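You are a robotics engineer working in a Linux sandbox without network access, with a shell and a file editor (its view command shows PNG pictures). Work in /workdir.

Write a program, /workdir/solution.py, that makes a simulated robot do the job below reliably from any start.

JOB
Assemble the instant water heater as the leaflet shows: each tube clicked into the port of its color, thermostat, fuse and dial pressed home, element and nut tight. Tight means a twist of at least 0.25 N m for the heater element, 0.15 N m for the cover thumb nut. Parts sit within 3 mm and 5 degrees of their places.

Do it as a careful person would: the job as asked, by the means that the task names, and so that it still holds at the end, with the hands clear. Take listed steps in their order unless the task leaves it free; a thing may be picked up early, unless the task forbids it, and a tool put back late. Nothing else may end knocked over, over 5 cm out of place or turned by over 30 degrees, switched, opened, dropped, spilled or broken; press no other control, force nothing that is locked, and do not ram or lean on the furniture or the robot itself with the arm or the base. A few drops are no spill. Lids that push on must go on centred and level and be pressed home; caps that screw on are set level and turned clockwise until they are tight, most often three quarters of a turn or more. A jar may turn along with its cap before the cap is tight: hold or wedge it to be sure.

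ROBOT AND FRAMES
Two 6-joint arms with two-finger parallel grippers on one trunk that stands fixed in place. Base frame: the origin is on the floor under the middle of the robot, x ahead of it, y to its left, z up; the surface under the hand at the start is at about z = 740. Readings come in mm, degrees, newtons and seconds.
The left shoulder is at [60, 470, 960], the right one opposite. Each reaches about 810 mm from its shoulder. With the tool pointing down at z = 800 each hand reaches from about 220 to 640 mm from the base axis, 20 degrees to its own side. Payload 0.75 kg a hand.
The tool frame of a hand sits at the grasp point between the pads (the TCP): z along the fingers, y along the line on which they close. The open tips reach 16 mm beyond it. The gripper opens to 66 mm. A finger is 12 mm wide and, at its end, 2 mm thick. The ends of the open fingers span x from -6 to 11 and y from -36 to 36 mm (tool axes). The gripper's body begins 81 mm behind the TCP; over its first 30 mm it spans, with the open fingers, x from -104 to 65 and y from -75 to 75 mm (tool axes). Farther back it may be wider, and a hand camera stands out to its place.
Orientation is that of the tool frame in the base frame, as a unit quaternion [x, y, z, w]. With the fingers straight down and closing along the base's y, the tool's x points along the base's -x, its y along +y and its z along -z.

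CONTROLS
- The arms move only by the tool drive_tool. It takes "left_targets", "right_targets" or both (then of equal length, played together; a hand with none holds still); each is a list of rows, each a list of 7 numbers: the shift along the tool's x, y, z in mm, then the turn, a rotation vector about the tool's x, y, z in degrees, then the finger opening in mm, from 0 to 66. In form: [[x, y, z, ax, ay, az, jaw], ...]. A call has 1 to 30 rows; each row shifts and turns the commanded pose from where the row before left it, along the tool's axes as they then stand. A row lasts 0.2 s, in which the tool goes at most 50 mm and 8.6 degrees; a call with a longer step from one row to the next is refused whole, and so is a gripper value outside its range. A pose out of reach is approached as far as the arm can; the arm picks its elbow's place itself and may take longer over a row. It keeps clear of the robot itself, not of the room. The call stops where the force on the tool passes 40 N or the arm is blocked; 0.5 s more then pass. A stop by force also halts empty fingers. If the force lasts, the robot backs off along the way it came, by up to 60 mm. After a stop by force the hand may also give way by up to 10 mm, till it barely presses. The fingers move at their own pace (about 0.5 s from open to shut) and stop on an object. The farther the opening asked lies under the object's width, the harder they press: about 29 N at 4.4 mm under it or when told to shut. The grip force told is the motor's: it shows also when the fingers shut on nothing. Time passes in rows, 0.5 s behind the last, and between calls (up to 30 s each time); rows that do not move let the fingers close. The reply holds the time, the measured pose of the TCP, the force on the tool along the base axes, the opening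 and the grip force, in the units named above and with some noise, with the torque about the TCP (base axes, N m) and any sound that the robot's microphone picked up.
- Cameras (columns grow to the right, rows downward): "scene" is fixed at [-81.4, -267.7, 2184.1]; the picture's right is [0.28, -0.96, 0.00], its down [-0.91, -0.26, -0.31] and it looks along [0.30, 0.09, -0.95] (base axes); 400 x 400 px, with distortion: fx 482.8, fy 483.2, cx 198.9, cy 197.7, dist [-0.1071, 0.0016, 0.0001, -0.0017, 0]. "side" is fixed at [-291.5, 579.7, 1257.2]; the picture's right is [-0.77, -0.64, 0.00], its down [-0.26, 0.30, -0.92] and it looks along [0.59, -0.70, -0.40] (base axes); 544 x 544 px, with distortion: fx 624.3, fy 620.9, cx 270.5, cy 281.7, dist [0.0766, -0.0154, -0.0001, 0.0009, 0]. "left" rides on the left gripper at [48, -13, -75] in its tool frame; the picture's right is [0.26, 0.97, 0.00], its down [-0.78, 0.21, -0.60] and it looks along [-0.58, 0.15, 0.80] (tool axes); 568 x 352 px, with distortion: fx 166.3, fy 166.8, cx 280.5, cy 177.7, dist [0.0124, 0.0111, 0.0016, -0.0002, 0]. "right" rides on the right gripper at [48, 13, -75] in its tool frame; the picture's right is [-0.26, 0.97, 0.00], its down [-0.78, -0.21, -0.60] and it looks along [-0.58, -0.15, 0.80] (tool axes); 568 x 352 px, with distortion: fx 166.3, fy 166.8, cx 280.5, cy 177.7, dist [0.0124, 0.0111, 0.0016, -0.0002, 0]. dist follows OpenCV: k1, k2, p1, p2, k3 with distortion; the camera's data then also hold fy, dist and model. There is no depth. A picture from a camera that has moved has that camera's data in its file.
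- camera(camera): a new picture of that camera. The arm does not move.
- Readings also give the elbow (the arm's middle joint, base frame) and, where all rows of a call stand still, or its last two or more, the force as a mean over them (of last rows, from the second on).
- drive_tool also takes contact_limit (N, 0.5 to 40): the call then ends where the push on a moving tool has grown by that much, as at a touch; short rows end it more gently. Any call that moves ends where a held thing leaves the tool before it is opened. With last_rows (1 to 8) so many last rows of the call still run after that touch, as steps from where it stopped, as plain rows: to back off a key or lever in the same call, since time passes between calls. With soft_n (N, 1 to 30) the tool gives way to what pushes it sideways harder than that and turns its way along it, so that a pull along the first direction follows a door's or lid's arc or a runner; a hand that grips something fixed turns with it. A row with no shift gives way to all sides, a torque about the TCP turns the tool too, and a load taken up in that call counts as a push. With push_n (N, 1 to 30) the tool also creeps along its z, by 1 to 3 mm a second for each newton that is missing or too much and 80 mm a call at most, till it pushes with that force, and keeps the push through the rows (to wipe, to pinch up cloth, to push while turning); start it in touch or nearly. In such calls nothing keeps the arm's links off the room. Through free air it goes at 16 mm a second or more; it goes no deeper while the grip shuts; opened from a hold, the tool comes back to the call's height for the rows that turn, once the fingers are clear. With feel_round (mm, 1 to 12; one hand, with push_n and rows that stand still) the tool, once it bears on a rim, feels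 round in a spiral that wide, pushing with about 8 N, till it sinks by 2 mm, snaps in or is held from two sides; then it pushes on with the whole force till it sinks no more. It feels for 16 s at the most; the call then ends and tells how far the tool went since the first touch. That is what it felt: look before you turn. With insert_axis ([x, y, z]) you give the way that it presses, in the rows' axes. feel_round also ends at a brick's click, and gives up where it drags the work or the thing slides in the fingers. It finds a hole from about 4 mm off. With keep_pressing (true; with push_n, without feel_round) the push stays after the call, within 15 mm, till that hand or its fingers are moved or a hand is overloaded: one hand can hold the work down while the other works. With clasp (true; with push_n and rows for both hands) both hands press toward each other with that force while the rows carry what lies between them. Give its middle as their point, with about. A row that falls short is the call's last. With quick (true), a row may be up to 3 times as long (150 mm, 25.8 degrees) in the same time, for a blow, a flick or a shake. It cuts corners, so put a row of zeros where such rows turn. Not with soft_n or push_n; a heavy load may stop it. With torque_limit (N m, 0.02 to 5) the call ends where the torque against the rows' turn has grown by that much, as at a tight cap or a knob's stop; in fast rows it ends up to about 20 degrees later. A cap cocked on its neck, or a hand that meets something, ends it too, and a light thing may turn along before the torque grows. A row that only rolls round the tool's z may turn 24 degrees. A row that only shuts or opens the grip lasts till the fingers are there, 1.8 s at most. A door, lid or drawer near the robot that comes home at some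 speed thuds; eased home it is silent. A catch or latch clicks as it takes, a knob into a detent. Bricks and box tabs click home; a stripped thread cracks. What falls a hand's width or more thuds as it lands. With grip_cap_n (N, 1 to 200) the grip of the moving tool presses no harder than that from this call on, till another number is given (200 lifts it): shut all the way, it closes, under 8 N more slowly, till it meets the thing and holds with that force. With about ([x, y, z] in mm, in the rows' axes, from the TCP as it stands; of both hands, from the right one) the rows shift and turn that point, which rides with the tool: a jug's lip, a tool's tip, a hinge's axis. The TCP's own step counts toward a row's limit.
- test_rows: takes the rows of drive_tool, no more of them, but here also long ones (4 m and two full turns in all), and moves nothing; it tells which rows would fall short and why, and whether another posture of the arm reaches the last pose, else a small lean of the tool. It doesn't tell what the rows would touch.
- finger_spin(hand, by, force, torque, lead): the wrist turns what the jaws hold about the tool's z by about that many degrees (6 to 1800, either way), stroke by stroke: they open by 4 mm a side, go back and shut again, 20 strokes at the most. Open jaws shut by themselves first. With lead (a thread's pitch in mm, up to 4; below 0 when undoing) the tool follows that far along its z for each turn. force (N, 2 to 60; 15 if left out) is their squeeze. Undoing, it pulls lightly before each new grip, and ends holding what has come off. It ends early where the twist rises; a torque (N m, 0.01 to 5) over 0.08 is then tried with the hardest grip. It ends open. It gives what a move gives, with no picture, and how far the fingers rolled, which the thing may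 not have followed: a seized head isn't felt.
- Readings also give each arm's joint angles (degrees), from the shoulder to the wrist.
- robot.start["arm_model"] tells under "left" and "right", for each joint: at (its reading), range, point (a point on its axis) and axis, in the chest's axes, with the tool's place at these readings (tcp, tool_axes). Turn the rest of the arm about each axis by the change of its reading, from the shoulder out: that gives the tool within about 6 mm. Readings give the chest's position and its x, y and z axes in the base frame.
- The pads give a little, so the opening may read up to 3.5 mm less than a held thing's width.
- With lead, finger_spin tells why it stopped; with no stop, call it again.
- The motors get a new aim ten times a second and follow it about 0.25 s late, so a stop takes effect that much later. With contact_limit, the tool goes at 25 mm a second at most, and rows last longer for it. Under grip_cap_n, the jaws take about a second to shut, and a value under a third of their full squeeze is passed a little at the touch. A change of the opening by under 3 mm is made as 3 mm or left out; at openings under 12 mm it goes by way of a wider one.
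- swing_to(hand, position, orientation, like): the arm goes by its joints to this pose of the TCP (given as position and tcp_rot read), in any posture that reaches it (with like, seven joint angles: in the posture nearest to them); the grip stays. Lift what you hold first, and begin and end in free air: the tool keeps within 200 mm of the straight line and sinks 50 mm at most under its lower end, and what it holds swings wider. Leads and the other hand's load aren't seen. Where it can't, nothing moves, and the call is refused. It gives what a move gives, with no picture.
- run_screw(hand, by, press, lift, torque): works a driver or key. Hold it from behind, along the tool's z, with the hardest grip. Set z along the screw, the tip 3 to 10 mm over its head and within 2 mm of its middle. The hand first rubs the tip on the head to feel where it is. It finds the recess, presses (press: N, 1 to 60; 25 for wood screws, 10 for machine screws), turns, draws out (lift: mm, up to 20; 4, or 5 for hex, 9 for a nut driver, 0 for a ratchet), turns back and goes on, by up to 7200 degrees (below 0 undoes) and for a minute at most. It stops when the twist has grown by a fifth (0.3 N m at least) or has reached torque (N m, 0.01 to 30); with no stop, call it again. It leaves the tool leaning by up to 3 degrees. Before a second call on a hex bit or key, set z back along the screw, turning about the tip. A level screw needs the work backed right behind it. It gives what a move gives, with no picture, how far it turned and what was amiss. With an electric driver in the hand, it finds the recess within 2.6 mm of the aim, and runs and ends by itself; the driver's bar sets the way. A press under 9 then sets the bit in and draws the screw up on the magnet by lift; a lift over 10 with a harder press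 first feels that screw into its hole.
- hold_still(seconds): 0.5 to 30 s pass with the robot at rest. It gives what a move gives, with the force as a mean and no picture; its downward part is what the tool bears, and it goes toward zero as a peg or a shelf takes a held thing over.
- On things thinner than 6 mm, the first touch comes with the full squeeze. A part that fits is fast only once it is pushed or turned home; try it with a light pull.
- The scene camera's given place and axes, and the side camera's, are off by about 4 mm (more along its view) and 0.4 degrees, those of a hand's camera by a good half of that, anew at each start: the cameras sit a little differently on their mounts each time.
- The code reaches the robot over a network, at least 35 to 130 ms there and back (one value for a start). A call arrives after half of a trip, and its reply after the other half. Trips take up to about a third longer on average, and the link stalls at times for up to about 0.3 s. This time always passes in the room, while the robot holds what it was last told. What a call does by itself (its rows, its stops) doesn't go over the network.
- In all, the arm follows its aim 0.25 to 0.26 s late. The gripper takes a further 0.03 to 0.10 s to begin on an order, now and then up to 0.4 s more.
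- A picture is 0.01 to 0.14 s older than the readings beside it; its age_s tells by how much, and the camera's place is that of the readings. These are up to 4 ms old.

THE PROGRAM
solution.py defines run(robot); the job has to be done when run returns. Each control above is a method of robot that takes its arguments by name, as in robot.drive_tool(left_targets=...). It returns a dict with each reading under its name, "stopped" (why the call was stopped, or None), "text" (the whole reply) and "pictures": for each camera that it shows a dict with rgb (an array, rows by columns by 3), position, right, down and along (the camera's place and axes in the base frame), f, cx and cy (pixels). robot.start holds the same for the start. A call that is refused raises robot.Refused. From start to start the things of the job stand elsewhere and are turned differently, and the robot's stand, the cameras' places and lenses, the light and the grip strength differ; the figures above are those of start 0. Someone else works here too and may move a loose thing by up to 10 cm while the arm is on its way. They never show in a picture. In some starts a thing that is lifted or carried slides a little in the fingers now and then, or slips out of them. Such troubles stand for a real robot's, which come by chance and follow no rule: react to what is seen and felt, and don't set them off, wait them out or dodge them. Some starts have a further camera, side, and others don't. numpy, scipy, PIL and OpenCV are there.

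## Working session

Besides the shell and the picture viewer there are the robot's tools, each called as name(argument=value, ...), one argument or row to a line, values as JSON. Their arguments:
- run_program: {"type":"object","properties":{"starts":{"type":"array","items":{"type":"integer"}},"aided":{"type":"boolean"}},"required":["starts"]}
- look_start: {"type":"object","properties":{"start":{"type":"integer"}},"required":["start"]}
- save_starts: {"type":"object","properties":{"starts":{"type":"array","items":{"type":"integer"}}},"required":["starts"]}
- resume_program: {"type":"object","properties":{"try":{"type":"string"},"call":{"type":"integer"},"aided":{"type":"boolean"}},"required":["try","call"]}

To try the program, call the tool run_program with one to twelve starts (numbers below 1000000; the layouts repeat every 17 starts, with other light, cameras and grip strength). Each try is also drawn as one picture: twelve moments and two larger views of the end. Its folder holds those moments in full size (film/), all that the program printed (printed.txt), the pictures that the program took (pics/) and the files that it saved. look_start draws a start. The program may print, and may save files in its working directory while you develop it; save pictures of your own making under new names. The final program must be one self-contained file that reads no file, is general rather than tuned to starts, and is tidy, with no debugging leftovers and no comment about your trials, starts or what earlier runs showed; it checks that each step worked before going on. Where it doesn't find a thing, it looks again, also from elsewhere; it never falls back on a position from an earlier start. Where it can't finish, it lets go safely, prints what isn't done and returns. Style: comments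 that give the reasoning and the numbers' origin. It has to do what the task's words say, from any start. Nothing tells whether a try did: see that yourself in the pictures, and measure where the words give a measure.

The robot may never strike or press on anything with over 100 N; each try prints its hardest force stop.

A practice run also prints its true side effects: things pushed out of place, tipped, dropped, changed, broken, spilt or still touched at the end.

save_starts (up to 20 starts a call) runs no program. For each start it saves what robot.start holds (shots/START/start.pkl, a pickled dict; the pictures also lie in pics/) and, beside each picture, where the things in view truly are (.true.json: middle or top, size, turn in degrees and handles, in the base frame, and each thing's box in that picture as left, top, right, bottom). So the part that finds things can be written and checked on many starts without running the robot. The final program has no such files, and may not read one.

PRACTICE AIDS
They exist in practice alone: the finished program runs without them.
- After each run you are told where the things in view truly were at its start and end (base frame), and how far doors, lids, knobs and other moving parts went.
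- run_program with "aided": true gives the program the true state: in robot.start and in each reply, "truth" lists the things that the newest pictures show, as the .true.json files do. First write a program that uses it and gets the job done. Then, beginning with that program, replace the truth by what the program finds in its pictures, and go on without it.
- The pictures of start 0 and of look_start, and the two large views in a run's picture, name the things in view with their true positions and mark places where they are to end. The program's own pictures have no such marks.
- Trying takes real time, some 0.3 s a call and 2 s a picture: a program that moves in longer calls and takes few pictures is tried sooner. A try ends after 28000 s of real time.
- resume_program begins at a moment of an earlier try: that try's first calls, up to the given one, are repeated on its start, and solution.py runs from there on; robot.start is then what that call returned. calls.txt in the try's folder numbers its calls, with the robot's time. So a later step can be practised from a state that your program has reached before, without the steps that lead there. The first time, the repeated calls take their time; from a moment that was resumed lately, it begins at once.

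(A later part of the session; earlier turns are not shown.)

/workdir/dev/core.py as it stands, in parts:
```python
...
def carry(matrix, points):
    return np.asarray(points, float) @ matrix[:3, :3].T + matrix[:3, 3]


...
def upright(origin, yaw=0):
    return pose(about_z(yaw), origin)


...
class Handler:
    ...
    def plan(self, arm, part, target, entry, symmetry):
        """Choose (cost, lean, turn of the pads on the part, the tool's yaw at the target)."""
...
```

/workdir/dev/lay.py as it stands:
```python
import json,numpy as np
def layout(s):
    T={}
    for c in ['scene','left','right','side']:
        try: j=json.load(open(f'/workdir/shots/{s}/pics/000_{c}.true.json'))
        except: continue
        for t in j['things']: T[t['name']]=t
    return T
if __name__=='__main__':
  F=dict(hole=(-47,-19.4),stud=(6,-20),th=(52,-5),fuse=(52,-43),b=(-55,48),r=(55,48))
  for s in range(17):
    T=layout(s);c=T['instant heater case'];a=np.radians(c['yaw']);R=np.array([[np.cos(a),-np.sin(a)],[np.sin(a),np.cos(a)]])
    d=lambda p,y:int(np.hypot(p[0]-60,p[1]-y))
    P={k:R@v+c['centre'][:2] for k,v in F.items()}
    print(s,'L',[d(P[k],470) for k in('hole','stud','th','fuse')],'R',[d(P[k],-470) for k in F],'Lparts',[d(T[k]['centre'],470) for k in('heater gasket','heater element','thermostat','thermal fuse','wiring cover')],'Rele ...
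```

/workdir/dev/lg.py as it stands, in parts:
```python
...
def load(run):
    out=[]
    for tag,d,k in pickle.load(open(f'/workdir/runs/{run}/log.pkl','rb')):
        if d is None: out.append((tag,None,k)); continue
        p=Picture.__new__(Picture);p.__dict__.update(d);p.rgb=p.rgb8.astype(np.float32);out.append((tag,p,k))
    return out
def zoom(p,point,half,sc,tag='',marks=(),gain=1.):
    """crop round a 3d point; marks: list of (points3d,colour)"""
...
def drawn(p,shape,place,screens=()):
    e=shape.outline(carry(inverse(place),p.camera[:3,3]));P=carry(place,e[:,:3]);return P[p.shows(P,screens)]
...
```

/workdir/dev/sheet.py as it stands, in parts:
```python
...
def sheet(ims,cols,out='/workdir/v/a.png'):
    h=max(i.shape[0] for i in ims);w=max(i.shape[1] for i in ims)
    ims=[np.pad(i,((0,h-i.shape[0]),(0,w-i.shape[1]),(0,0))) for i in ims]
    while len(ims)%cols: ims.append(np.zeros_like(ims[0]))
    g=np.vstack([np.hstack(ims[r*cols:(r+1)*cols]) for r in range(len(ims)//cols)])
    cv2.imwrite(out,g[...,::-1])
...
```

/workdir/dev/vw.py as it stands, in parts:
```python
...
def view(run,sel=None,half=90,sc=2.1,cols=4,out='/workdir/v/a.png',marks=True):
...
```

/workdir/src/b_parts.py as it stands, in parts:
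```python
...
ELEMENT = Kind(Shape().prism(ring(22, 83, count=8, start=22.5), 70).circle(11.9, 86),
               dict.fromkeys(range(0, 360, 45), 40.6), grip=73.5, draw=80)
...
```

```bash
cd /workdir; cat src/f_hands.py dev/mk.sh
```

```text
# ---------------------------------------------------------------- handling parts

ON_TABLE = (8, 8, 0, 0, 0, 8)              # how far a standing part may be from where it was seen
IN_HAND = (1.5, 0.5, 1.5, 1, 2.5, 1.5)     # ... and a held one: it slides along the pads and swivels between them
FINGER_ROOM = 18                           # the fingers open this much wider than a part to take it
HOVER = 16                                 # a long move ends within about 8 mm of its goal's height


def holding(kind, origin, yaw, lean):
    """The tool's pose when it grips a part that stands at `origin`. A leaning fingertip's front
    corner dips, so the grip is that much higher."""
    axes = tool_axes(yaw, lean)
    height = kind.grip + (TIP_FRONT - PINCH[0]) * np.sin(np.radians(lean)) * 0.7
    return pose(axes, origin + [0, 0, height] - axes @ PINCH)


def yaw_of(tool):
    """The yaw that tool_axes would be given for this pose."""
    return heading(tool[:3, 1]) - 90


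class Handler:
    """Takes parts up and sets them down; knows where the case and the parts stand."""

    def __init__(self, robot):
        self.robot = robot
        self.left, self.right = Arm(robot, "left"), Arm(robot, "right")
        self.parts, self.case = all_parts(), None
        self.part = self.hold = None       # the held part, and its pose in the tool's frame

    def named(self, name):
        return next(part for part in self.parts if part.name == name)

    def solids(self, but=None):
        return [planes for part in self.parts if part is not but and part.place is not None and part is not self.part
                for planes in placed(part.kind.shape.solids, part.place)]

    def obstacles(self, but=None):
        stand = box(600, 1400, 0, STAND_TOP, STAND_FRONT - 300)
        return [stand, *placed(CASE_BULK, self.case), *self.solids(but)]

    # ---- planning

    def cost(self, arm, kind, width, origin, yaw, lean, stroke, obstacles):
        """How awkward it is to hold such a part there and move it `stroke` straight up."""
        tool = holding(kind, origin, yaw, lean)
        if not (arm.reaches(tool) and arm.reaches(shifted(tool, z=stroke))):
            return np.inf
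        joints, points = arm.joints_for(tool), hand_points(width + FINGER_ROOM)
        wanted = np.minimum(12, 0.3 * (TIP_Z - points[:, 2]))
        crowding = np.max(wanted - clearance(carry(tool, points), obstacles))
        # On the shoulder's slanting arc the fingers should come down beside the part, not onto it.
        arc = arm.jacobian(joints, PINCH)[:, 1]
        sweep = abs(arc @ tool[:3, 1] / arc[2]) * min(kind.top - kind.grip, 24)
        return 3 * max(0, crowding) + max(0, sweep - 4) + abs(joints[5]) / 45 + abs(joints[3]) / 8 + max(0, 22 - joints[4])

    def plan(self, arm, part, target, entry, symmetry):
        """Choose (cost, lean, turn of the pads on the part, the tool's yaw at the target)."""
        kind, obstacles = part.kind, self.obstacles(part)
        best = (np.inf,)
        for lean in range(0, 40, 3):
            if lean / 2 >= best[0]:
                break

            @functools.cache
            def put(yaw, width):
                return self.cost(arm, kind, width, target[:3, 3], yaw, lean, entry, obstacles), yaw

            for turn, width in kind.widths.items():
                here = self.cost(arm, kind, width, part.place[:3, 3], heading(part.place[:3, 0]) + turn, lean, kind.draw, obstacles)
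                if here < best[0]:
                    turns = np.arange(turn, turn + 360, symmetry) if symmetry else range(0, 360, 15)
                    there = min(put(heading(target[:3, 0]) + extra % 360, width) for extra in turns)
                    best = min(best, (lean / 2 + here + there[0], lean, turn, there[1]))
        return best

    # ---- getting there

    def travel(self, arm, joints):
        """Go high enough for the hand and what it holds to pass over everything."""
        points = hand_points(OPEN)[:36]
        if self.part:
            points = np.r_[points, carry(self.hold, np.r_[self.part.kind.shape.corners, [[0, 0, 0]]])]
        tops = [carry(part.place, part.kind.shape.corners)[:, 2].max() for part in self.parts
                if part.place is not None and part is not self.part]
        arm.travel(joints, points, max(PLATE + 58, *tops) + 20)

    def park(self, arm):
        side = np.sign(arm.shoulder[1])
        self.travel(arm, arm.joints_for(pose(tool_axes(-15 * side), arm.shoulder + [290, -80 * side, 40])))

    def off_line(self, arm, goal, point):
        """If the shoulder alone took a point of the tool to its height at `goal`: the joints
        there, and how far off it would be in x, y and yaw."""
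        joints, wanted = arm.joints, carry(goal, point)
        for _ in range(2):
            rate = arm.jacobian(joints, point)[2, 1]
            joints = joints + SHOULDER * (wanted - carry(arm.true_pose(joints), point))[2] / rate
        tool = arm.true_pose(joints)
        return joints, np.r_[(wanted - carry(tool, point))[:2], wrapped(yaw_of(goal) - yaw_of(tool))]

    def line_up(self, arm, goal, point, within):
        """Bring the point onto the shoulder's arc through its goal. The wrist does the last
        3.5 mm, which tilts the tool by a degree at most."""
        joints, miss = self.off_line(arm, goal, point)
        if np.hypot(*miss[:2]) > 3.5:
            arm.follow(np.linspace(arm.joints, arm.joints_for(goal) + arm.joints - joints, 4), 8)
        for _ in range(3):
            joints, miss = self.off_line(arm, goal, point)
            if np.hypot(*miss[:2]) < within and abs(miss[2]) < 0.8:
                break
            turning = [wrapped(yaw_of(arm.true_pose(joints + step)) - yaw_of(arm.true_pose(joints))) for step in np.eye(6)[3:]]
            step = np.linalg.solve(np.vstack([arm.jacobian(joints, point)[:2, 3:], turning]), miss)
            arm.nudge(np.clip(0.85 * step, -3, 3))

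    def lower(self, arm, goal, point, gap, within):
        """Let the shoulder bring the point to `gap` above its goal, give or take `within`."""
        owed = 0
        for _ in range(6):
            before = carry(arm.tool, point)[2]
            depth = before - carry(goal, point)[2] - gap
            if abs(depth) < within or owed > 8:
                return
            step = depth - 2 if depth > 6 or depth < 0 else depth
            arm.dip(step)
            owed = max(0, owed + step - before + carry(arm.tool, point)[2])

    def touch_down(self, arm, height):
        """Go down till something stops the hand; `height()` tells how far off that should be."""
        arm.dip(max(height() - 2, 3))
        for _ in range(7):
            before = height()
            arm.dip(3.5)
            if before - height() < 1:
                return height()
        raise Trouble("nothing was felt under the hand")

    # ---- looking

    def see_standing(self, arm, part, reach):
        """Measure a part that stands in view, near where it was seen."""
        picture = arm.look()
        match = measure_widely(part.kind.shape, part.place, ON_TABLE, [picture], grid(reach, 4), screens=self.solids(part))
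        if match.support < 0.55:
            raise Trouble(f"the {part.name} is not where it was seen")
        part.place = match.place

    def see_held(self, arm, picture):
        """Measure how the part lies in the fingers."""
        pivot = inverse(self.hold) @ pose(origin=PINCH)
        match = measure(self.part.kind.shape, picture.tool @ self.hold, IN_HAND, [picture], spans=(3, 2, 1.5), pivot=pivot)
        if match.support > 0.5:
            self.hold = inverse(picture.tool) @ match.place
        return match.support > 0.5

    def see_case(self, picture):
        """Measure the case anew: near the hand the picture is truer than the arm's model."""
        held = placed(self.part.kind.shape.solids, picture.tool @ self.hold) if self.part else []
        match = measure(CASE, self.case, (1.5, 1.5, 1, 0.3, 0.3, 0.5), [picture], screens=held + self.solids())
        if match.support < 0.55:
            raise Trouble("the case is not where it was seen")
        self.move_case(match.place)

    def move_case(self, place):
        for part in self.parts:
            if part.fitted:
                part.place = place @ inverse(self.case) @ part.place
        self.case = place

    # ---- taking and leaving

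    def grasp(self, arm, part, turn, lean, pinch=PINCH, feel=True):
        """Shut the fingers on a part, with its axis through the point `pinch` of the tool."""
        kind, width = part.kind, part.kind.widths[turn]
        yaw, round_part = heading(part.place[:3, 0]) + turn, len(kind.widths) > 8 and not kind.symmetry

        def goal():
            tool = holding(kind, part.place[:3, 3], yaw if round_part else heading(part.place[:3, 0]) + turn, lean)
            return tool @ pose(origin=PINCH - pinch)

        def over_ledge():
            tips = [(x, side * arm.opening / 2, TIP_Z) for x in (TIP_BACK, TIP_FRONT) for side in (1, -1)]
            return carry(arm.tool, tips)[:, 2].min() - part.place[2, 3] - kind.ledge

        # The fingers come down beside the part only once it has been seen from just above.
        arm.jaw = min(OPEN, width + FINGER_ROOM)
        self.travel(arm, arm.raised(arm.joints_for(goal()), kind.top - kind.grip + 22))
        self.see_standing(arm, part, 8)
        self.line_up(arm, goal(), pinch, 2)
        if feel and kind.ledge is not None:
            # A picture cannot tell a small thing's height to the millimetre; a touch beside it can.
            part.place = shifted(part.place, z=self.touch_down(arm, over_ledge))
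        self.lower(arm, goal(), pinch, 4, 2.5)
        self.see_standing(arm, part, 0)
        self.line_up(arm, goal(), pinch, 1.2)
        self.lower(arm, goal(), pinch, 0, 1)
        arm.grip(kind.squeeze)
        if not (kind.squeeze or width) - 4 < arm.opening < width + 1.5:
            raise Trouble(f"the fingers shut to {arm.opening:.0f} mm on the {part.name}")
        self.part, self.hold = part, inverse(arm.tool) @ part.place
        self.hold[1, 3] -= carry(self.hold, (0, 0, kind.grip))[1]

    def pick(self, arm, part, turn, lean):
        self.grasp(arm, part, turn, lean)
        arm.slide(part.kind.draw + 4)

    def held_goal(self, origin, yaw):
        """The tool's pose that stands the held part upright at `origin`, with the tool at that yaw."""
        tool = inverse(self.hold)
        return upright(origin, yaw - yaw_of(tool)) @ tool

    def foot(self, arm):
        return (arm.tool @ self.hold)[:3, 3]

    def let_go(self, arm):
        part = self.part
        arm.relax()
        part.place = arm.tool @ self.hold
        self.part = None
        arm.grip(arm.opening + 11)
        arm.slide(part.kind.top - part.kind.grip + 8)
        arm.take_over()
#!/bin/bash
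cd /workdir
if [ "$1" = final ]; then cat src/[a-z]_*.py > solution.py; else cat src/[a-z]_*.py dev/dbg.py dev/${1:-exp}.py > solution.py; fi
python3 -m py_compile solution.py && cat src/[a-z]_*.py > dev/core.py
```

```bash
cd /workdir; cat dev/dbg.py dev/exp.py; cat dev/vw.py dev/lg.py dev/lq.py
```

```text
import pickle, time, traceback
np.set_printoptions(suppress=True, linewidth=200, precision=2)
LOG = []
def truth(reply, name):
    return [t for t in reply.get("truth", []) if t["name"] == name]
def tpose(t, z=None):
    return upright([t["centre"][0], t["centre"][1], t["foot_top_z"][0] if z is None else z], t["yaw"])
def keep(tag, pic, **k):
    pic.rgb8 = pic.rgb.astype("uint8"); d = dict(pic.__dict__); del d["rgb"]
    LOG.append((tag, d, k))
def dump():
    pickle.dump(LOG, open("log.pkl", "wb"))
def state(tag,arm,**k):
    r=arm.reply;s=arm.side
    LOG.append((tag,None,dict(k,side=s,aim=arm.aim.copy(),q=arm.joints.copy(),F=np.array(r.get(s+'_mean force',r[s+'_force'])),M=np.array(r[s+'_wrist_torque']),tool=arm.tool,open=arm.opening,jr=np.delete(r[s+'_joint angles'],2),pos=np.array(r[s+'_position']),quat=np.array(r[s+'_tcp_rot']),text=extra(r),t=r['t'],stopped=r['stopped'])))
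def extra(r):
    return ' | '.join(l for l in r['text'].split('\n') if not l.startswith(('t:','left_','right_','chest','left joints','right joints','stops so')))[:300]
def _wrap(cls,name):
    f=getattr(cls,name)
    def g(self,*a,**k):
        q0=self.joints.copy()
        try: return f(self,*a,**k)
        finally: state(name,self,q0=q0,goal=a[0] if name in('nudge','dip') else (a[0][-1] if name=='follow' else None))
    setattr(cls,name,g)
for _n in('follow','circle','nudge','dip','ease','grip'): _wrap(Arm,_n)
_note=Arm.note
def note(self,reply):
    _note(self,reply)
    if extra(reply) and reply['t']>0: print('   !',round(reply['t']),extra(reply))
Arm.note=note
def survey(arm, case, views, known):
    S=[]
    for k,(yaw,lean,out,side,z) in enumerate(views):
        head=heading(case[:3,3]-arm.shoulder)
        p=case[:3,3]+about_z(head)@[out,side,z]
        goal=pose(tool_axes(head+yaw,lean),p)
        while not arm.reaches(goal,24): goal=shifted(goal,*(about_z(head)@[-5,0,0]))
        arm.travel(arm.joints_for(goal),np.array([PINCH]),960)
        pic=arm.look()
        if k==0: arm.find_fingers(pic)
        if k==0: m=measure_widely(CASE,case,(20,20,10,5,5,8),[pic],grid(24,12),spans=(10,8,6,4,3,2,1.5))
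        else: m=measure_widely(CASE,case,(10,10,5,3,3,3),[pic],grid(6,6),spans=(6,4,3,2,1.5))
        if m.support>.5:
            S.append((pic,m.place))
            case=arm.calibrate(S,case,known)
    return case
RV=[(0,0,10,0,130),(70,0,0,20,110),(-70,0,0,-20,110),(0,30,40,0,110),(0,0,-100,0,100)]
LV=[(0,20,0,0,140),(0,35,20,0,120),(50,15,-20,20,120),(-50,15,-20,-20,120),(0,0,-150,0,100)]
def run(robot):
    try: main(robot)
    except Exception:
        print(''.join(l[-60:]+';' for l in traceback.format_exc().split('\n') if 'File' in l and ' in g' not in l).replace('  File "solution.py", line',''),traceback.format_exc().split('\n')[-2][:150])
    dump()
TN={'gasket':'heater gasket','fuse':'thermal fuse','thermostat':'thermostat','element':'heater element','thumb nut':'cover thumb nut','dial':'thermostat dial','white tube':'white vent tube','blue tube':'blue inlet tube','red tube':'red outlet tube','cover':'wiring cover'}
def tilt(P): return Rotation.from_matrix(P[:3,:3]@about_z(-heading(P[:3,0]))).as_rotvec(degrees=True)[:2]
def setup(robot,left=True):
    H=Handler(robot);L,R=H.left,H.right
    L.take_over();R.take_over()
    T=dict(truth=robot.start['truth']);case0=H.case=tpose(truth(T,'instant heater case')[0],PLATE)
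    L.travel(L.joints_for(pose(tool_axes(-15),(350,390,1000))),np.array([PINCH]),980)
    T['truth']=robot.camera(camera='scene')['truth']+T['truth']
    H.case=survey(R,H.case,RV,False)
    R.travel(R.joints_for(pose(tool_axes(15),(350,-390,1000))),np.array([PINCH]),980)
    if left: survey(L,H.case,LV,True)
    T['truth']=robot.camera(camera='scene')['truth']+T['truth']
    W=H.case@inverse(case0);W[2,3]=0
    cs=truth(T,'port collet')[:3]
    for p in H.parts:
        t=truth(T,TN[p.name])[0] if p.name in TN else cs.pop()
        p.place=W@tpose(t)
        if p.name=='cover': p.place=p.place@upright((6,0,0))
    H.park(L);H.W=W
    return H
_ss=Handler.see_standing
def ss(self,arm,part,reach):
    try: _ss(self,arm,part,reach)
    except Trouble as e:
        keep('lost',arm.pic,name=part.name,place=part.place);raise
    keep('standing',arm.pic,name=part.name,place=part.place)
_look=Arm.look
def look(self):
    self.pic=_look(self);return self.pic
Arm.look=look
Handler.see_standing=ss
_gr=Handler.grasp
def gr(self,arm,part,*a):
    try: _gr(self,arm,part,*a)
    except Trouble as e:
        print('  retry:',e);arm.grip(60);arm.slide(30)
        ts=truth(self.robot.camera(camera=arm.side),TN.get(part.name,'port collet'))
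        t=min(ts,key=lambda t:np.linalg.norm(t['centre']-part.place[:3,3]))
        part.place=self.W@tpose(t)@upright((6*(part.name=='cover'),0,0));_gr(self,arm,part,*a)
    print('  grip %.1f %.1f'%(arm.opening,arm.reply[arm.side+'_gripper_force']))
Handler.grasp=gr
def rel(H,arm,part):
    P=inverse(H.case)@arm.tool@H.hold;return P[:3,3]-part.seat[:3,3],tilt(P)
def snap(H,arm,tag):
    pic=arm.look();ok=H.see_held(arm,pic) if H.part else None
    try: H.see_case(pic)
    except Trouble: print('nocase')
    keep(tag,pic,case=H.case,name=H.part.name if H.part else None,place=pic.tool@H.hold if H.part else None);return ok

def sideview(H,holder,other,tag):
    """look at the held part from the other hand"""
    sg=1 if holder is H.right else -1
    h=H.part.kind.shape.corners[:,2].max()
    foot=np.array([300,-40*sg,1040-h])
    H.travel(holder,holder.joints_for(H.held_goal(foot,heading(foot-holder.shoulder))))
    tgt=H.foot(holder)+[0,0,min(h/2,20)]
    yaw=heading(tgt-other.shoulder);ax=tool_axes(yaw,62)
    part,H.part=H.part,None
    g=pose(ax,tgt-ax@[20,0,H.side_gap])
    far=shifted(g,*(about_z(yaw)@[-60,0,10]))
    H.travel(other,other.joints_for(far));other.follow(other.line(other.joints,g),20)
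    pic=other.look();keep(tag,pic,name=part.name,place=holder.tool@H.hold,other=holder.tool)
    other.follow(other.line(other.joints,far),20);H.park(other);H.part=part
Handler.side_gap=55
_td=Handler.touch_down
def td(self,arm,h):
    z=_td(self,arm,h);print('  touch_down',arm.side,'%.1f'%z);return z
Handler.touch_down=td
def approach(H,arm,part,yaw,seat,entry,look=True):
    goal=lambda:H.held_goal(carry(seat(),(0,0,entry)),yaw)
    point=lambda:H.hold[:3,3]
    H.travel(arm,arm.raised(arm.joints_for(goal()),HOVER))
    if look: ok=snap(H,arm,'hover')
    H.line_up(arm,goal(),point(),2);H.lower(arm,goal(),point(),6,2)
    if look: ok=snap(H,arm,'near');H.line_up(arm,goal(),point(),.7)
    H.lower(arm,goal(),point(),3,2)
def show(t,H,arm,part):
    a,b=rel(H,arm,part);print(' ',t,a.round(1),b.round(1),'Fz',arm.reply[arm.side+'_force'][2])
def touch(H,arm,part,over=4):
    arm.dip(rel(H,arm,part)[0][2]-part.entry+over);show('touch',H,arm,part)
def press(H,arm,part,forces,step=4):
    for f in forces:
        d=rel(H,arm,part)[0][2]
        q=arm.joints_for(shifted(arm.tool,z=-np.clip(d,0,step)))
        arm.ease(arm.pushing(q,f,H.hold[:3,3]));show('push%d'%f,H,arm,part)
        if 'snap' in arm.reply['text']: break
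    snap(H,arm,'home');show('seen',H,arm,part)
def set_down(H,arm,part,target,symmetry):
    c,lean,turn,yaw=H.plan(arm,part,target,10,symmetry);print(part.name,'stage',round(c,1),lean,turn,round(yaw))
    H.pick(arm,part,turn,lean)
    approach(H,arm,part,yaw,lambda:target,4,False)
    H.touch_down(arm,lambda:H.foot(arm)[2]-target[2,3])
    H.let_go(arm);part.place=upright((*part.place[:2,3],target[2,3]),heading(part.place[:3,0]))
    pic=arm.look();keep('staged',pic,name=part.name,place=part.place)
    H.park(arm)
def install(H,arm,part,forces):
    c,lean,turn,yaw=H.plan(arm,part,H.case@part.seat,part.entry+HOVER,part.kind.symmetry);print(part.name,round(c,1),lean,turn,round(yaw))
    H.pick(arm,part,turn,lean)
    approach(H,arm,part,yaw,lambda:H.case@part.seat,part.entry)
    touch(H,arm,part);arm.circle(H.hold[:3,3],3);show('circle',H,arm,part)
    press(H,arm,part,forces)
    H.let_go(arm);part.fitted=True;pic=arm.look();keep('after',pic,name=part.name,place=part.place,case=H.case)
def element(H):
    part=H.named('element');R=H.right
    (c,lean,turn,yaw),arm=min([(H.plan(a,part,H.case@part.seat,part.entry+HOVER,None),a) for a in(H.left,H.right)],key=lambda x:x[0][0])
    print('element',arm.side,round(c,1),lean,turn,round(yaw))
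    H.pick(arm,part,turn,lean)
    approach(H,arm,part,yaw,lambda:H.case@part.seat,part.entry);show('above',H,arm,part)
    for h in(50,30,14):
        arm.follow(arm.line(arm.joints,H.held_goal(carry(H.case@part.seat,(0,0,h)),yaw)),6);snap(H,arm,'in');show('in',H,arm,part)
    H.touch_down(arm,lambda:rel(H,arm,part)[0][2]-5);show('down',H,arm,part)
    arm.circle(np.array(PINCH),3);arm.dip(3);snap(H,arm,'rest');show('rest',H,arm,part)
    H.let_go(arm);part.place=upright(part.place[:3,3],heading(part.place[:3,0]));part.fitted=True
    if arm is not R: H.park(arm)
    spin(H,part,.4,1.5)
def spin(H,part,torque,lead):
    R=H.right;kind=part.kind
    c,lean,turn=min((lean+H.cost(R,kind,w,part.place[:3,3],heading(part.place[:3,0])+t,lean,10,H.obstacles(part)),lean,t) for lean in range(0,20,2) for t,w in kind.widths.items())
    H.grasp(R,part,turn,lean,np.array([.5,0,16]),False);print(' grasp',round(c,1),lean,R.joints.round(0));show('spin0',H,R,part)
    for k in range(3):
        R.note(H.robot.finger_spin(hand='right',by=360,force=25,torque=torque,lead=lead));R.aim=R.joints+R.slack(R.joints)[0];R.jaw=R.opening
        state('spin',R);print('  z %.1f'%carry(R.tool,PINCH)[2],R.joints.round(1),R.opening)
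        keep('spin',R.look(),name=part.name,place=part.place,case=H.case)
    H.part=None;R.grip(60);R.slide(30);R.take_over()
def main(robot):
    H=setup(robot,True);L,R=H.left,H.right
    cover=H.named('cover')
    set_down(H,L,cover,upright((110,-20,STAND_TOP),-90),360)
    for nm in('gasket','thermostat','fuse'):
        part=H.named(nm)
        set_down(H,L,part,cover.place@upright((-52,0,35)),part.kind.symmetry)
        install(H,R,part,(2,) if nm=='gasket' else (3,8,14,20,25))
        H.park(R)
        if nm=='gasket': element(H);H.park(R)
from fake import *
KN={p.name:p.kind for p in all_parts()}
def view(run,sel=None,half=90,sc=2.1,cols=4,out='/workdir/v/a.png',marks=True):
    ims=[]
    for i,(tag,p,k) in enumerate(load(run)):
        if p is None or (sel and not sel(i,tag,k)): continue
        mk=[];scr=[]
        if k.get('place') is not None and k.get('name'):
            sh=KN[k['name']].shape;mk.append((drawn(p,sh,k['place']),(0,255,0)));scr=placed(sh.solids,k['place'])
        if k.get('case') is not None: mk.append((drawn(p,CASE,k['case'],scr),(255,0,255)))
        ims.append(zoom(p,carry(p.tool,[0,0,22]),half,sc,f"{i} {tag} {k.get('name')}"[:34],mk if marks else (),1.2))
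    sheet(ims,cols,out)
if __name__=='__main__': view(sys.argv[1])
import pickle,sys,numpy as np,cv2
sys.path.insert(0,'/workdir/dev')
from core import *
from sheet import *
np.set_printoptions(suppress=True,linewidth=200,precision=2)
def load(run):
    out=[]
    for tag,d,k in pickle.load(open(f'/workdir/runs/{run}/log.pkl','rb')):
        if d is None: out.append((tag,None,k)); continue
        p=Picture.__new__(Picture);p.__dict__.update(d);p.rgb=p.rgb8.astype(np.float32);out.append((tag,p,k))
    return out
def zoom(p,point,half,sc,tag='',marks=(),gain=1.):
    """crop round a 3d point; marks: list of (points3d,colour)"""
    c=p.pixels(np.array(point,float)) if len(point)==3 else np.array(point,float)
    M=np.array([[sc,0,half*sc-c[0]*sc],[0,sc,half*sc-c[1]*sc]],float)
    im=cv2.warpAffine(np.clip(p.rgb*gain,0,255).astype('uint8'),M,(int(2*half*sc),)*2,flags=cv2.INTER_CUBIC)
    for P,col in marks:
        if len(P)==0: continue
        for u in p.pixels(P)@M[:,:2].T+M[:,2]:
            if np.all(abs(u)<1e4): cv2.circle(im,tuple((u*16).astype(int).tolist()),12,col,-1,cv2.LINE_AA,4)
    cv2.putText(im,tag,(4,16),0,0.5,(255,0,255),2);return im
def drawn(p,shape,place,screens=()):
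    e=shape.outline(carry(inverse(place),p.camera[:3,3]));P=carry(place,e[:,:3]);return P[p.shows(P,screens)]
def plan(p,place,z,x0,x1,y0,y1,k=6):
    X,Y=np.meshgrid(np.arange(x0*k,x1*k)/k,np.arange(y1*k,y0*k,-1)/k)
    u=p.pixels(carry(place,np.stack([X,Y,0*X+z],-1))).astype(np.float32)
    return np.clip(cv2.remap(p.rgb,u,None,cv2.INTER_CUBIC),0,255).astype('uint8')
from fake import *
import sys
L=load(sys.argv[1]);t0,t1=float(sys.argv[2]),float(sys.argv[3]);t=0
for i,(tag,p,k) in enumerate(L):
    if p is None: t=k['t']
    if not t0<=t<=t1: continue
    if p is not None: print(i,'PIC',tag,k.get('name'));continue
    print(i,'%.0f'%t,k['side'][0],tag[:6].ljust(6),k['q'].round(1),'a-q',(k['aim']-k['q']).round(1),carry(k['tool'],PINCH).round(1),'%.0f'%k['open'],'Fz%.0f'%k['F'][2],k['text'][:40])
```

```bash
cd /workdir/dev; cat fake.py sheet.py; cat ../runs/017_start12/printed.txt | head -60; python3 - <<'E'
from fake import *
for r in ('016_start12','017_start12','017_start7'):
  for i,(tag,p,k) in enumerate(load(r)):
    if p is not None: print(r,i,tag,k.get('name'))
E
```

```text
from lg import *
class FakeRobot:
    def __init__(s,n): s.start=pickle.load(open(f'/workdir/shots/{n}/start.pkl','rb'))
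def fullJ(A,q):
    T=A.forward(q);J=[]
    for e in np.eye(6):
        T2=A.forward(q+.01*e);J.append(np.r_[(T2[:3,3]-T[:3,3])/1000,Rotation.from_matrix(T2[:3,:3]@T[:3,:3].T).as_rotvec()]/np.radians(.01))
    return np.array(J).T
import sys,pickle,cv2,numpy as np,glob
def sheet(ims,cols,out='/workdir/v/a.png'):
    h=max(i.shape[0] for i in ims);w=max(i.shape[1] for i in ims)
    ims=[np.pad(i,((0,h-i.shape[0]),(0,w-i.shape[1]),(0,0))) for i in ims]
    while len(ims)%cols: ims.append(np.zeros_like(ims[0]))
    g=np.vstack([np.hstack(ims[r*cols:(r+1)*cols]) for r in range(len(ims)//cols)])
    cv2.imwrite(out,g[...,::-1])
def crop(im,x,y,w,h,s,tag='',gain=1.):
    a=cv2.resize(np.clip(im[y:y+h,x:x+w]*gain,0,255).astype('uint8'),None,fx=s,fy=s,interpolation=cv2.INTER_CUBIC)
    cv2.putText(a,tag,(4,16),0,0.55,(255,0,255),2); return a
def plot(series,title='',w=270,h=220,line=False):
    im=np.full((h,w,3),255,'uint8');X=np.concatenate([np.ravel(s[0]) for s in series]);Y=np.concatenate([np.ravel(s[1]) for s in series])
    x0,x1,y0,y1=X.min(),X.max()+1e-9,Y.min(),Y.max()+1e-9
    for x,y,c in series:
        P=np.c_[35+(np.array(x)-x0)/(x1-x0)*(w-42),h-18-(np.array(y)-y0)/(y1-y0)*(h-36)].astype(int)
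        for p in P: cv2.circle(im,tuple(p.tolist()),2,c,-1)
        if line: cv2.polylines(im,[P.reshape(-1,1,2).astype(np.int32)],False,c)
    for t,p in(('%.2f'%y1,(0,22)),('%.2f'%y0,(0,h-18)),('%.1f'%x0,(30,h-4)),('%.1f'%x1,(w-40,h-4)),(title,(60,11))): cv2.putText(im,t,p,0,.38,(0,0,0))
    return im
cover stage 1.9 0 45 -45
  touch_down left -0.7
  grip 28.9 33.3
  touch_down left 3.1
gasket stage 1.1 0 45 -90
  touch_down left -0.8
  grip 37.0 1.1
  touch_down left 0.9
gasket 0.9 0 225 51
  touch_down right 4.4
  retry: the gasket is not where it was seen
  touch_down right -2.6
  grip 36.0 1.3
  touch [-0.8 -0.4 -2.2] [-0.7  0.2] Fz -0.2
  circle [-0.9 -0.4 -2.3] [-0.6  0.1] Fz 1.0
  push2 [-0.9 -0.4 -2.3] [-0.6  0.1] Fz 2.6
  seen [-0.6 -0.5 -2.8] [0.1 1.9] Fz 2.6
element right 9.4 15 135 51
  retry: the element is not where it was seen
 960, in ss; 805, in see_standing; 934, in run; 1071, in main; 1044, in element; 864, in pick; <run_path>.Trouble: the fingers shut to 43 mm on the element
016_start12 45 staged cover
016_start12 72 staged gasket
016_start12 92 hover gasket
016_start12 95 near gasket
016_start12 100 home gasket
016_start12 104 after gasket
017_start12 20 standing cover
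017_start12 29 standing cover
017_start12 48 staged cover
017_start12 53 standing gasket
017_start12 59 standing gasket
017_start12 78 staged gasket
017_start12 84 standing gasket
017_start12 88 lost gasket
017_start12 94 standing gasket
017_start12 101 standing gasket
017_start12 110 hover gasket
017_start12 114 near gasket
017_start12 121 home gasket
017_start12 125 after gasket
017_start12 132 standing element
017_start12 135 lost element
017_start12 141 standing element
017_start12 147 standing element
017_start7 19 standing cover
017_start7 25 standing cover
017_start7 44 staged cover
017_start7 49 standing gasket
017_start7 55 standing gasket
017_start7 74 staged gasket
017_start7 80 standing gasket
017_start7 86 standing gasket
017_start7 96 standing gasket
017_start7 101 standing gasket
017_start7 112 hover gasket
017_start7 114 near gasket
017_start7 122 home gasket
017_start7 126 after gasket
017_start7 132 lost element
017_start7 138 lost element
```

```bash
cd /workdir/dev; python3 - <<'E'
from vw import *
ims=[]
for r,idx in (('017_start12',(132,141,147)),('017_start7',(132,))):
  L=load(r)
  for i in idx:
    tag,p,k=L[i]
    for z in (83,):
      ims.append(plan(p,upright(k['place'][:3,3],0),z,-35,35,-35,35,5))
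    ims.append(zoom(p,carry(k['place'],[0,0,80]),58,3,f'{i}',[(drawn(p,ELEMENT.shape,k['place']),(0,255,0))],1.2))
sheet(ims,4)
E
```

```text
(no output)
```

View /workdir/v/a.png

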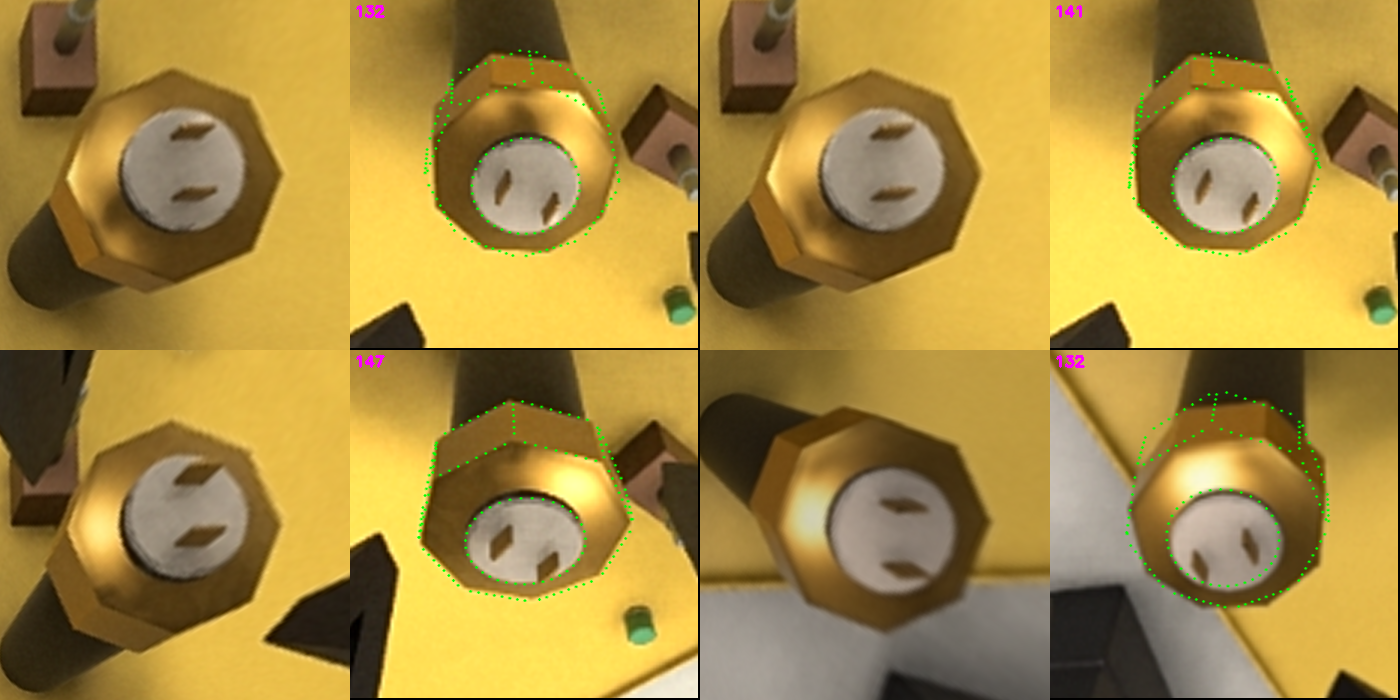

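```bash
cd /workdir/dev; python3 - <<'E'
from vw import *
view('017_start12',lambda i,t,k:i in(53,59,84,88,94,101,110,125),half=70,sc=2.4)
E
python3 lq.py 017_start12 0 1000 | sed -n '80,103p'
```

```text
79 180 l follow [-83.4  14.   88.1   2.7  69.8   8. ] a-q [ 0.1 -1.2 -0.6 -0.1 -0.1  0.1] [112.   27.3 958.5] 48 Fz-2 
80 186 l follow [-17.   -7.6 109.9   3.7  77.4  -0.8] a-q [-0.1 -0.6 -0.8 -0.2  0.1 -0. ] [347.8 392.  984.3] 48 Fz-2 
81 188 r follow [ 15.7  -8.3 112.7  -3.1  77.8   1.1] a-q [-0.1 -0.4 -0.7  0.1 -0.1  0. ] [ 347.1 -390.2  977.6] 60 Fz-1 
82 194 r follow [84.6 24.6 72.4 -3.1 73.7 -5.5] a-q [-0.3 -1.2 -0.5  0.2 -0.2 -0.1] [109.2  39.1 961.4] 60 Fz-1 
83 196 r follow [84.5 31.1 73.  -3.  73.5 -5.6] a-q [-0.2 -0.7 -1.   0.1 -0.1  0. ] [109.4  33.7 901. ] 60 Fz0 
84 PIC standing gasket
85 199 r dip    [84.5 34.3 73.  -3.  73.5 -5.5] a-q [-0.1 -0.5 -0.9  0.1  0.  -0.1] [109.1  30.1 872.9] 60 Fz1 
86 200 r dip    [84.4 34.4 72.8 -2.9 73.2 -5.5] a-q [-0.1 -0.2 -0.8 -0.   0.2 -0. ] [109.3  31.5 872.4] 60 Fz3 
87 202 r dip    [84.4 33.8 72.9 -2.9 73.5 -5.6] a-q [-0.1 -2.  -0.9  0.1 -0.   0. ] [109.4  31.  877.3] 60 Fz-4 
88 PIC lost gasket
89 203 r grip   [84.5 33.7 73.  -3.  73.4 -5.6] a-q [-0.1 -1.9 -1.   0.1  0.1 -0. ] [109.4  31.  877.6] 60 Fz-4 
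90 206 r follow [84.5 32.2 69.6 -3.1 78.1 -5.6] a-q [ 0.  -1.2 -0.5  0.2  0.2  0. ] [110.2  32.2 908.7] 60 Fz1 
91 208 r follow [84.5 26.4 69.5 -3.3 78.  -5.6] a-q [-0.1 -1.1 -0.7  0.2  0.2 -0. ] [110.5  35.6 960.6] 60 Fz1 
92 209 r follow [84.3 25.5 71.2 -3.  74.2 -4.9] a-q [-0.1 -1.4 -0.4  0.1 -0.2  0. ] [112.2  42.3 960. ] 60 Fz0 
93 211 r follow [84.2 32.3 71.3 -3.1 74.1 -4.8] a-q [-0.  -1.3 -0.4  0.2 -0.1 -0. ] [112.4  38.7 898.7] 60 Fz0 
94 PIC standing gasket
95 213 r follow [84.2 31.5 73.1 -2.9 73.1 -4.8] a-q [ 0.  -1.4 -0.6  0.   0.2 -0. ] [111.3  34.2 896.7] 60 Fz-2 
96 215 r dip    [84.2 34.1 73.2 -3.1 73.2 -4.8] a-q [ 0.  -0.4 -0.8  0.3  0.1 -0. ] [111.8  29.7 872.9] 60 Fz1 
97 217 r dip    [84.2 34.7 73.3 -3.  73.1 -4.8] a-q [ 0.1 -0.6 -0.8  0.1  0.2  0. ] [111.5  28.9 868. ] 60 Fz0 
98 218 r dip    [84.2 34.9 73.3 -3.  72.8 -4.8] a-q [ 0.1 -0.4 -0.9  0.1  0.5  0. ] [111.7  29.2 866. ] 60 Fz3 
99 219 r dip    [84.2 35.  73.2 -3.  73.  -4.8] a-q [ 0.1 -0.1 -0.8  0.2  0.3  0. ] [111.7  29.1 865.5] 60 Fz5 
100 220 r dip    [84.2 34.4 73.2 -3.  73.  -4.8] a-q [ 0.  -2.  -0.8  0.2  0.3 -0. ] [111.6  29.9 870.8] 60 Fz-3 
101 PIC standing gasket
102 222 r nudge  [84.2 34.1 73.2 -2.8 73.  -4.6] a-q [ 0.  -1.7 -0.8  0.2 -0.1 -0.3] [110.9  30.6 873.2] 60 Fz-4 
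```

View /workdir/v/a.png

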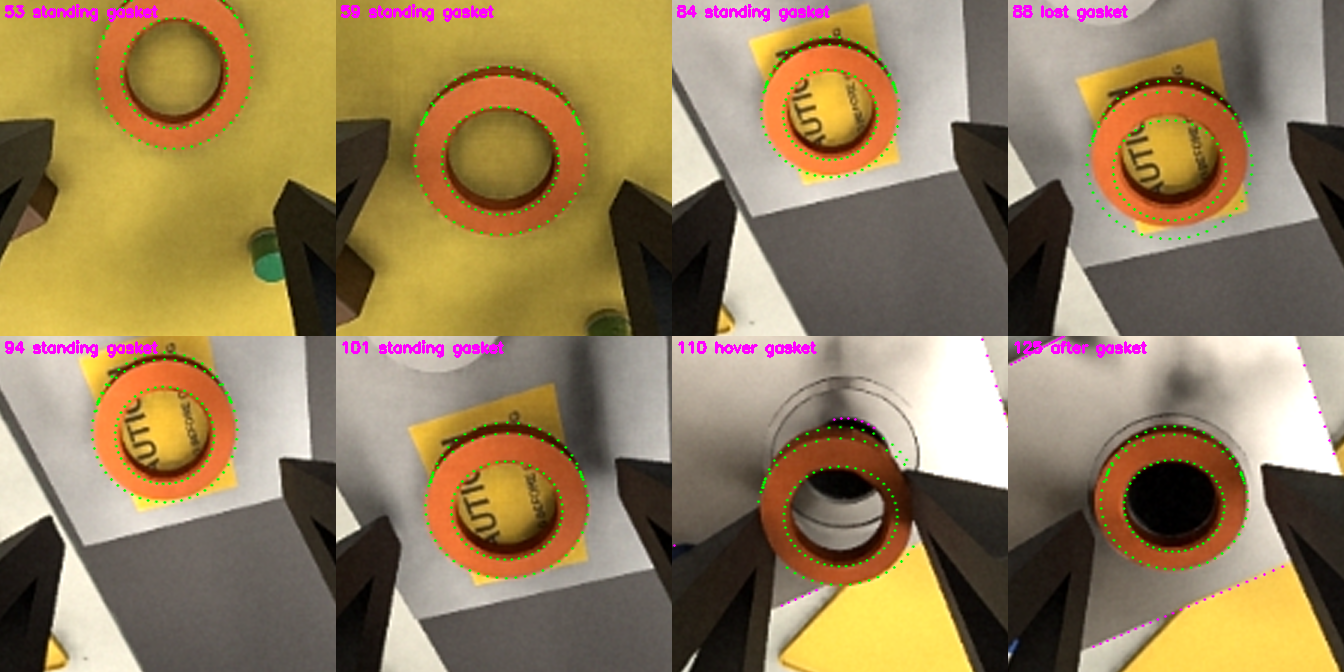

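```bash
cd /workdir/dev; cat t3.py; python3 - <<'E'
import json,glob
for n in (0,7):
  T=json.load(open(glob.glob(f'/workdir/shots/{n}/**/*scene*.true.json',recursive=True)[0]))
  T=T if isinstance(T,list) else T.get('things',T)
  for t in T: print(n,t['name'],t['centre'],t.get('yaw'),t.get('size'))
E
```

```text
from fake import *
from lay import layout
import time
TN={'gasket':'heater gasket','fuse':'thermal fuse','thermostat':'thermostat','element':'heater element','thumb nut':'cover thumb nut','dial':'thermostat dial','white tube':'white vent tube','blue tube':'blue inlet tube','red tube':'red outlet tube','cover':'wiring cover'}
def tpose(t,z=None): return upright([t["centre"][0], t["centre"][1], t["foot_top_z"][0] if z is None else z], t["yaw"])
def world(n):
    H=Handler(FakeRobot(n));T=layout(n);H.case=tpose(T['instant heater case'],882)
    tray=tpose(T['tube tray'])
    ys=iter((-70,0,70))
    for p in H.parts:
        if p.name in TN: p.place=tpose(T[TN[p.name]])
        else: p.place=shifted(tray@upright((next(ys),-20,0)),z=4)
        if p.name=='cover': p.place=p.place@upright((6,0,0))
    return H
if __name__=='__main__':
  for n in range(17):
    H=world(n);L,R=H.left,H.right;out=[];t=time.time()
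    f=lambda r:'%s'%('--' if r[0]==np.inf else '%.0f/%d'%(r[0],r[1]))
    cover=H.named('cover');st=upright((110,-20,828),-90)
    out.append('cov '+f(H.plan(L,cover,st,10,360)));cover.place=st
    for p in H.parts:
        s=p.name[:3]+' '
        if p.name in('gasket','thermostat','fuse'):
            tg=st@upright((-52,0,35));s+=f(H.plan(L,p,tg,10,p.kind.symmetry))+' ';p.place=tg
        if p.name=='element': s+=f(H.plan(L,p,H.case@p.seat,p.entry+HOVER,None))+' '
        s+=f(H.plan(R,p,H.case@p.seat,p.entry+HOVER,p.kind.symmetry));p.place=H.case@p.seat;out.append(s)
    print(n,'|'.join(out),'%.0fs'%(time.time()-t))
0 instant heater case [368.0, -94.0, 839.0] 16.0 [174.0, 134.0, 199.0]
0 heater gasket [275.0, 240.0, 748.0] -79.0 [42.0, 42.0, 8.0]
0 port collet [355.0, -264.0, 751.0] -90.0 [20.0, 19.0, 14.0]
0 port collet [355.0, -334.0, 751.0] -90.0 [20.0, 19.0, 14.0]
0 port collet [355.0, -404.0, 751.0] -90.0 [20.0, 19.0, 14.0]
0 wiring cover [475.0, 209.0, 768.0] -79.0 [162.0, 86.0, 49.0]
0 heater element [308.0, 103.0, 790.0] -79.0 [44.0, 44.0, 86.0]
0 thermostat [294.0, 172.0, 766.0] -79.0 [30.0, 22.0, 45.0]
0 thermal fuse [348.0, 254.0, 752.0] -79.0 [16.0, 16.0, 16.0]
0 cover thumb nut [275.0, -284.0, 750.0] -90.0 [25.0, 24.0, 12.0]
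0 thermostat dial [275.0, -384.0, 751.0] -90.0 [30.0, 30.0, 14.0]
0 blue inlet tube [455.0, -264.0, 794.0] -90.0 [14.0, 14.0, 100.0]
0 white vent tube [455.0, -334.0, 794.0] -90.0 [14.0, 14.0, 100.0]
0 red outlet tube [455.0, -404.0, 794.0] -90.0 [14.0, 14.0, 100.0]
0 tube tray [375.0, -334.0, 757.0] -90.0 [250.0, 330.0, 34.0]
0 heater tray [392.0, 192.0, 778.0] -79.0 [250.0, 330.0, 76.0]
7 instant heater case [453.0, -33.0, 839.0] -17.0 [174.0, 134.0, 199.0]
7 heater gasket [326.0, 286.0, 748.0] -89.0 [42.0, 42.0, 8.0]
7 port collet [408.0, -298.0, 751.0] -85.0 [20.0, 19.0, 14.0]
7 port collet [415.0, -368.0, 751.0] -85.0 [20.0, 19.0, 14.0]
7 port collet [421.0, -438.0, 751.0] -85.0 [20.0, 19.0, 14.0]
7 wiring cover [517.0, 219.0, 768.0] -89.0 [162.0, 86.0, 49.0]
7 heater element [332.0, 146.0, 790.0] -89.0 [44.0, 44.0, 86.0]
7 thermostat [332.0, 216.0, 766.0] -89.0 [30.0, 22.0, 45.0]
7 thermal fuse [401.0, 287.0, 752.0] -89.0 [16.0, 16.0, 16.0]
7 cover thumb nut [330.0, -326.0, 750.0] -85.0 [25.0, 24.0, 12.0]
7 thermostat dial [340.0, -425.0, 751.0] -85.0 [30.0, 30.0, 14.0]
7 blue inlet tube [508.0, -289.0, 794.0] -85.0 [14.0, 14.0, 100.0]
7 white vent tube [514.0, -359.0, 794.0] -85.0 [14.0, 14.0, 100.0]
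7 red outlet tube [521.0, -428.0, 794.0] -85.0 [14.0, 14.0, 100.0]
7 tube tray [435.0, -366.0, 757.0] -85.0 [250.0, 330.0, 34.0]
7 heater tray [432.0, 218.0, 778.0] -89.0 [250.0, 330.0, 76.0]
```

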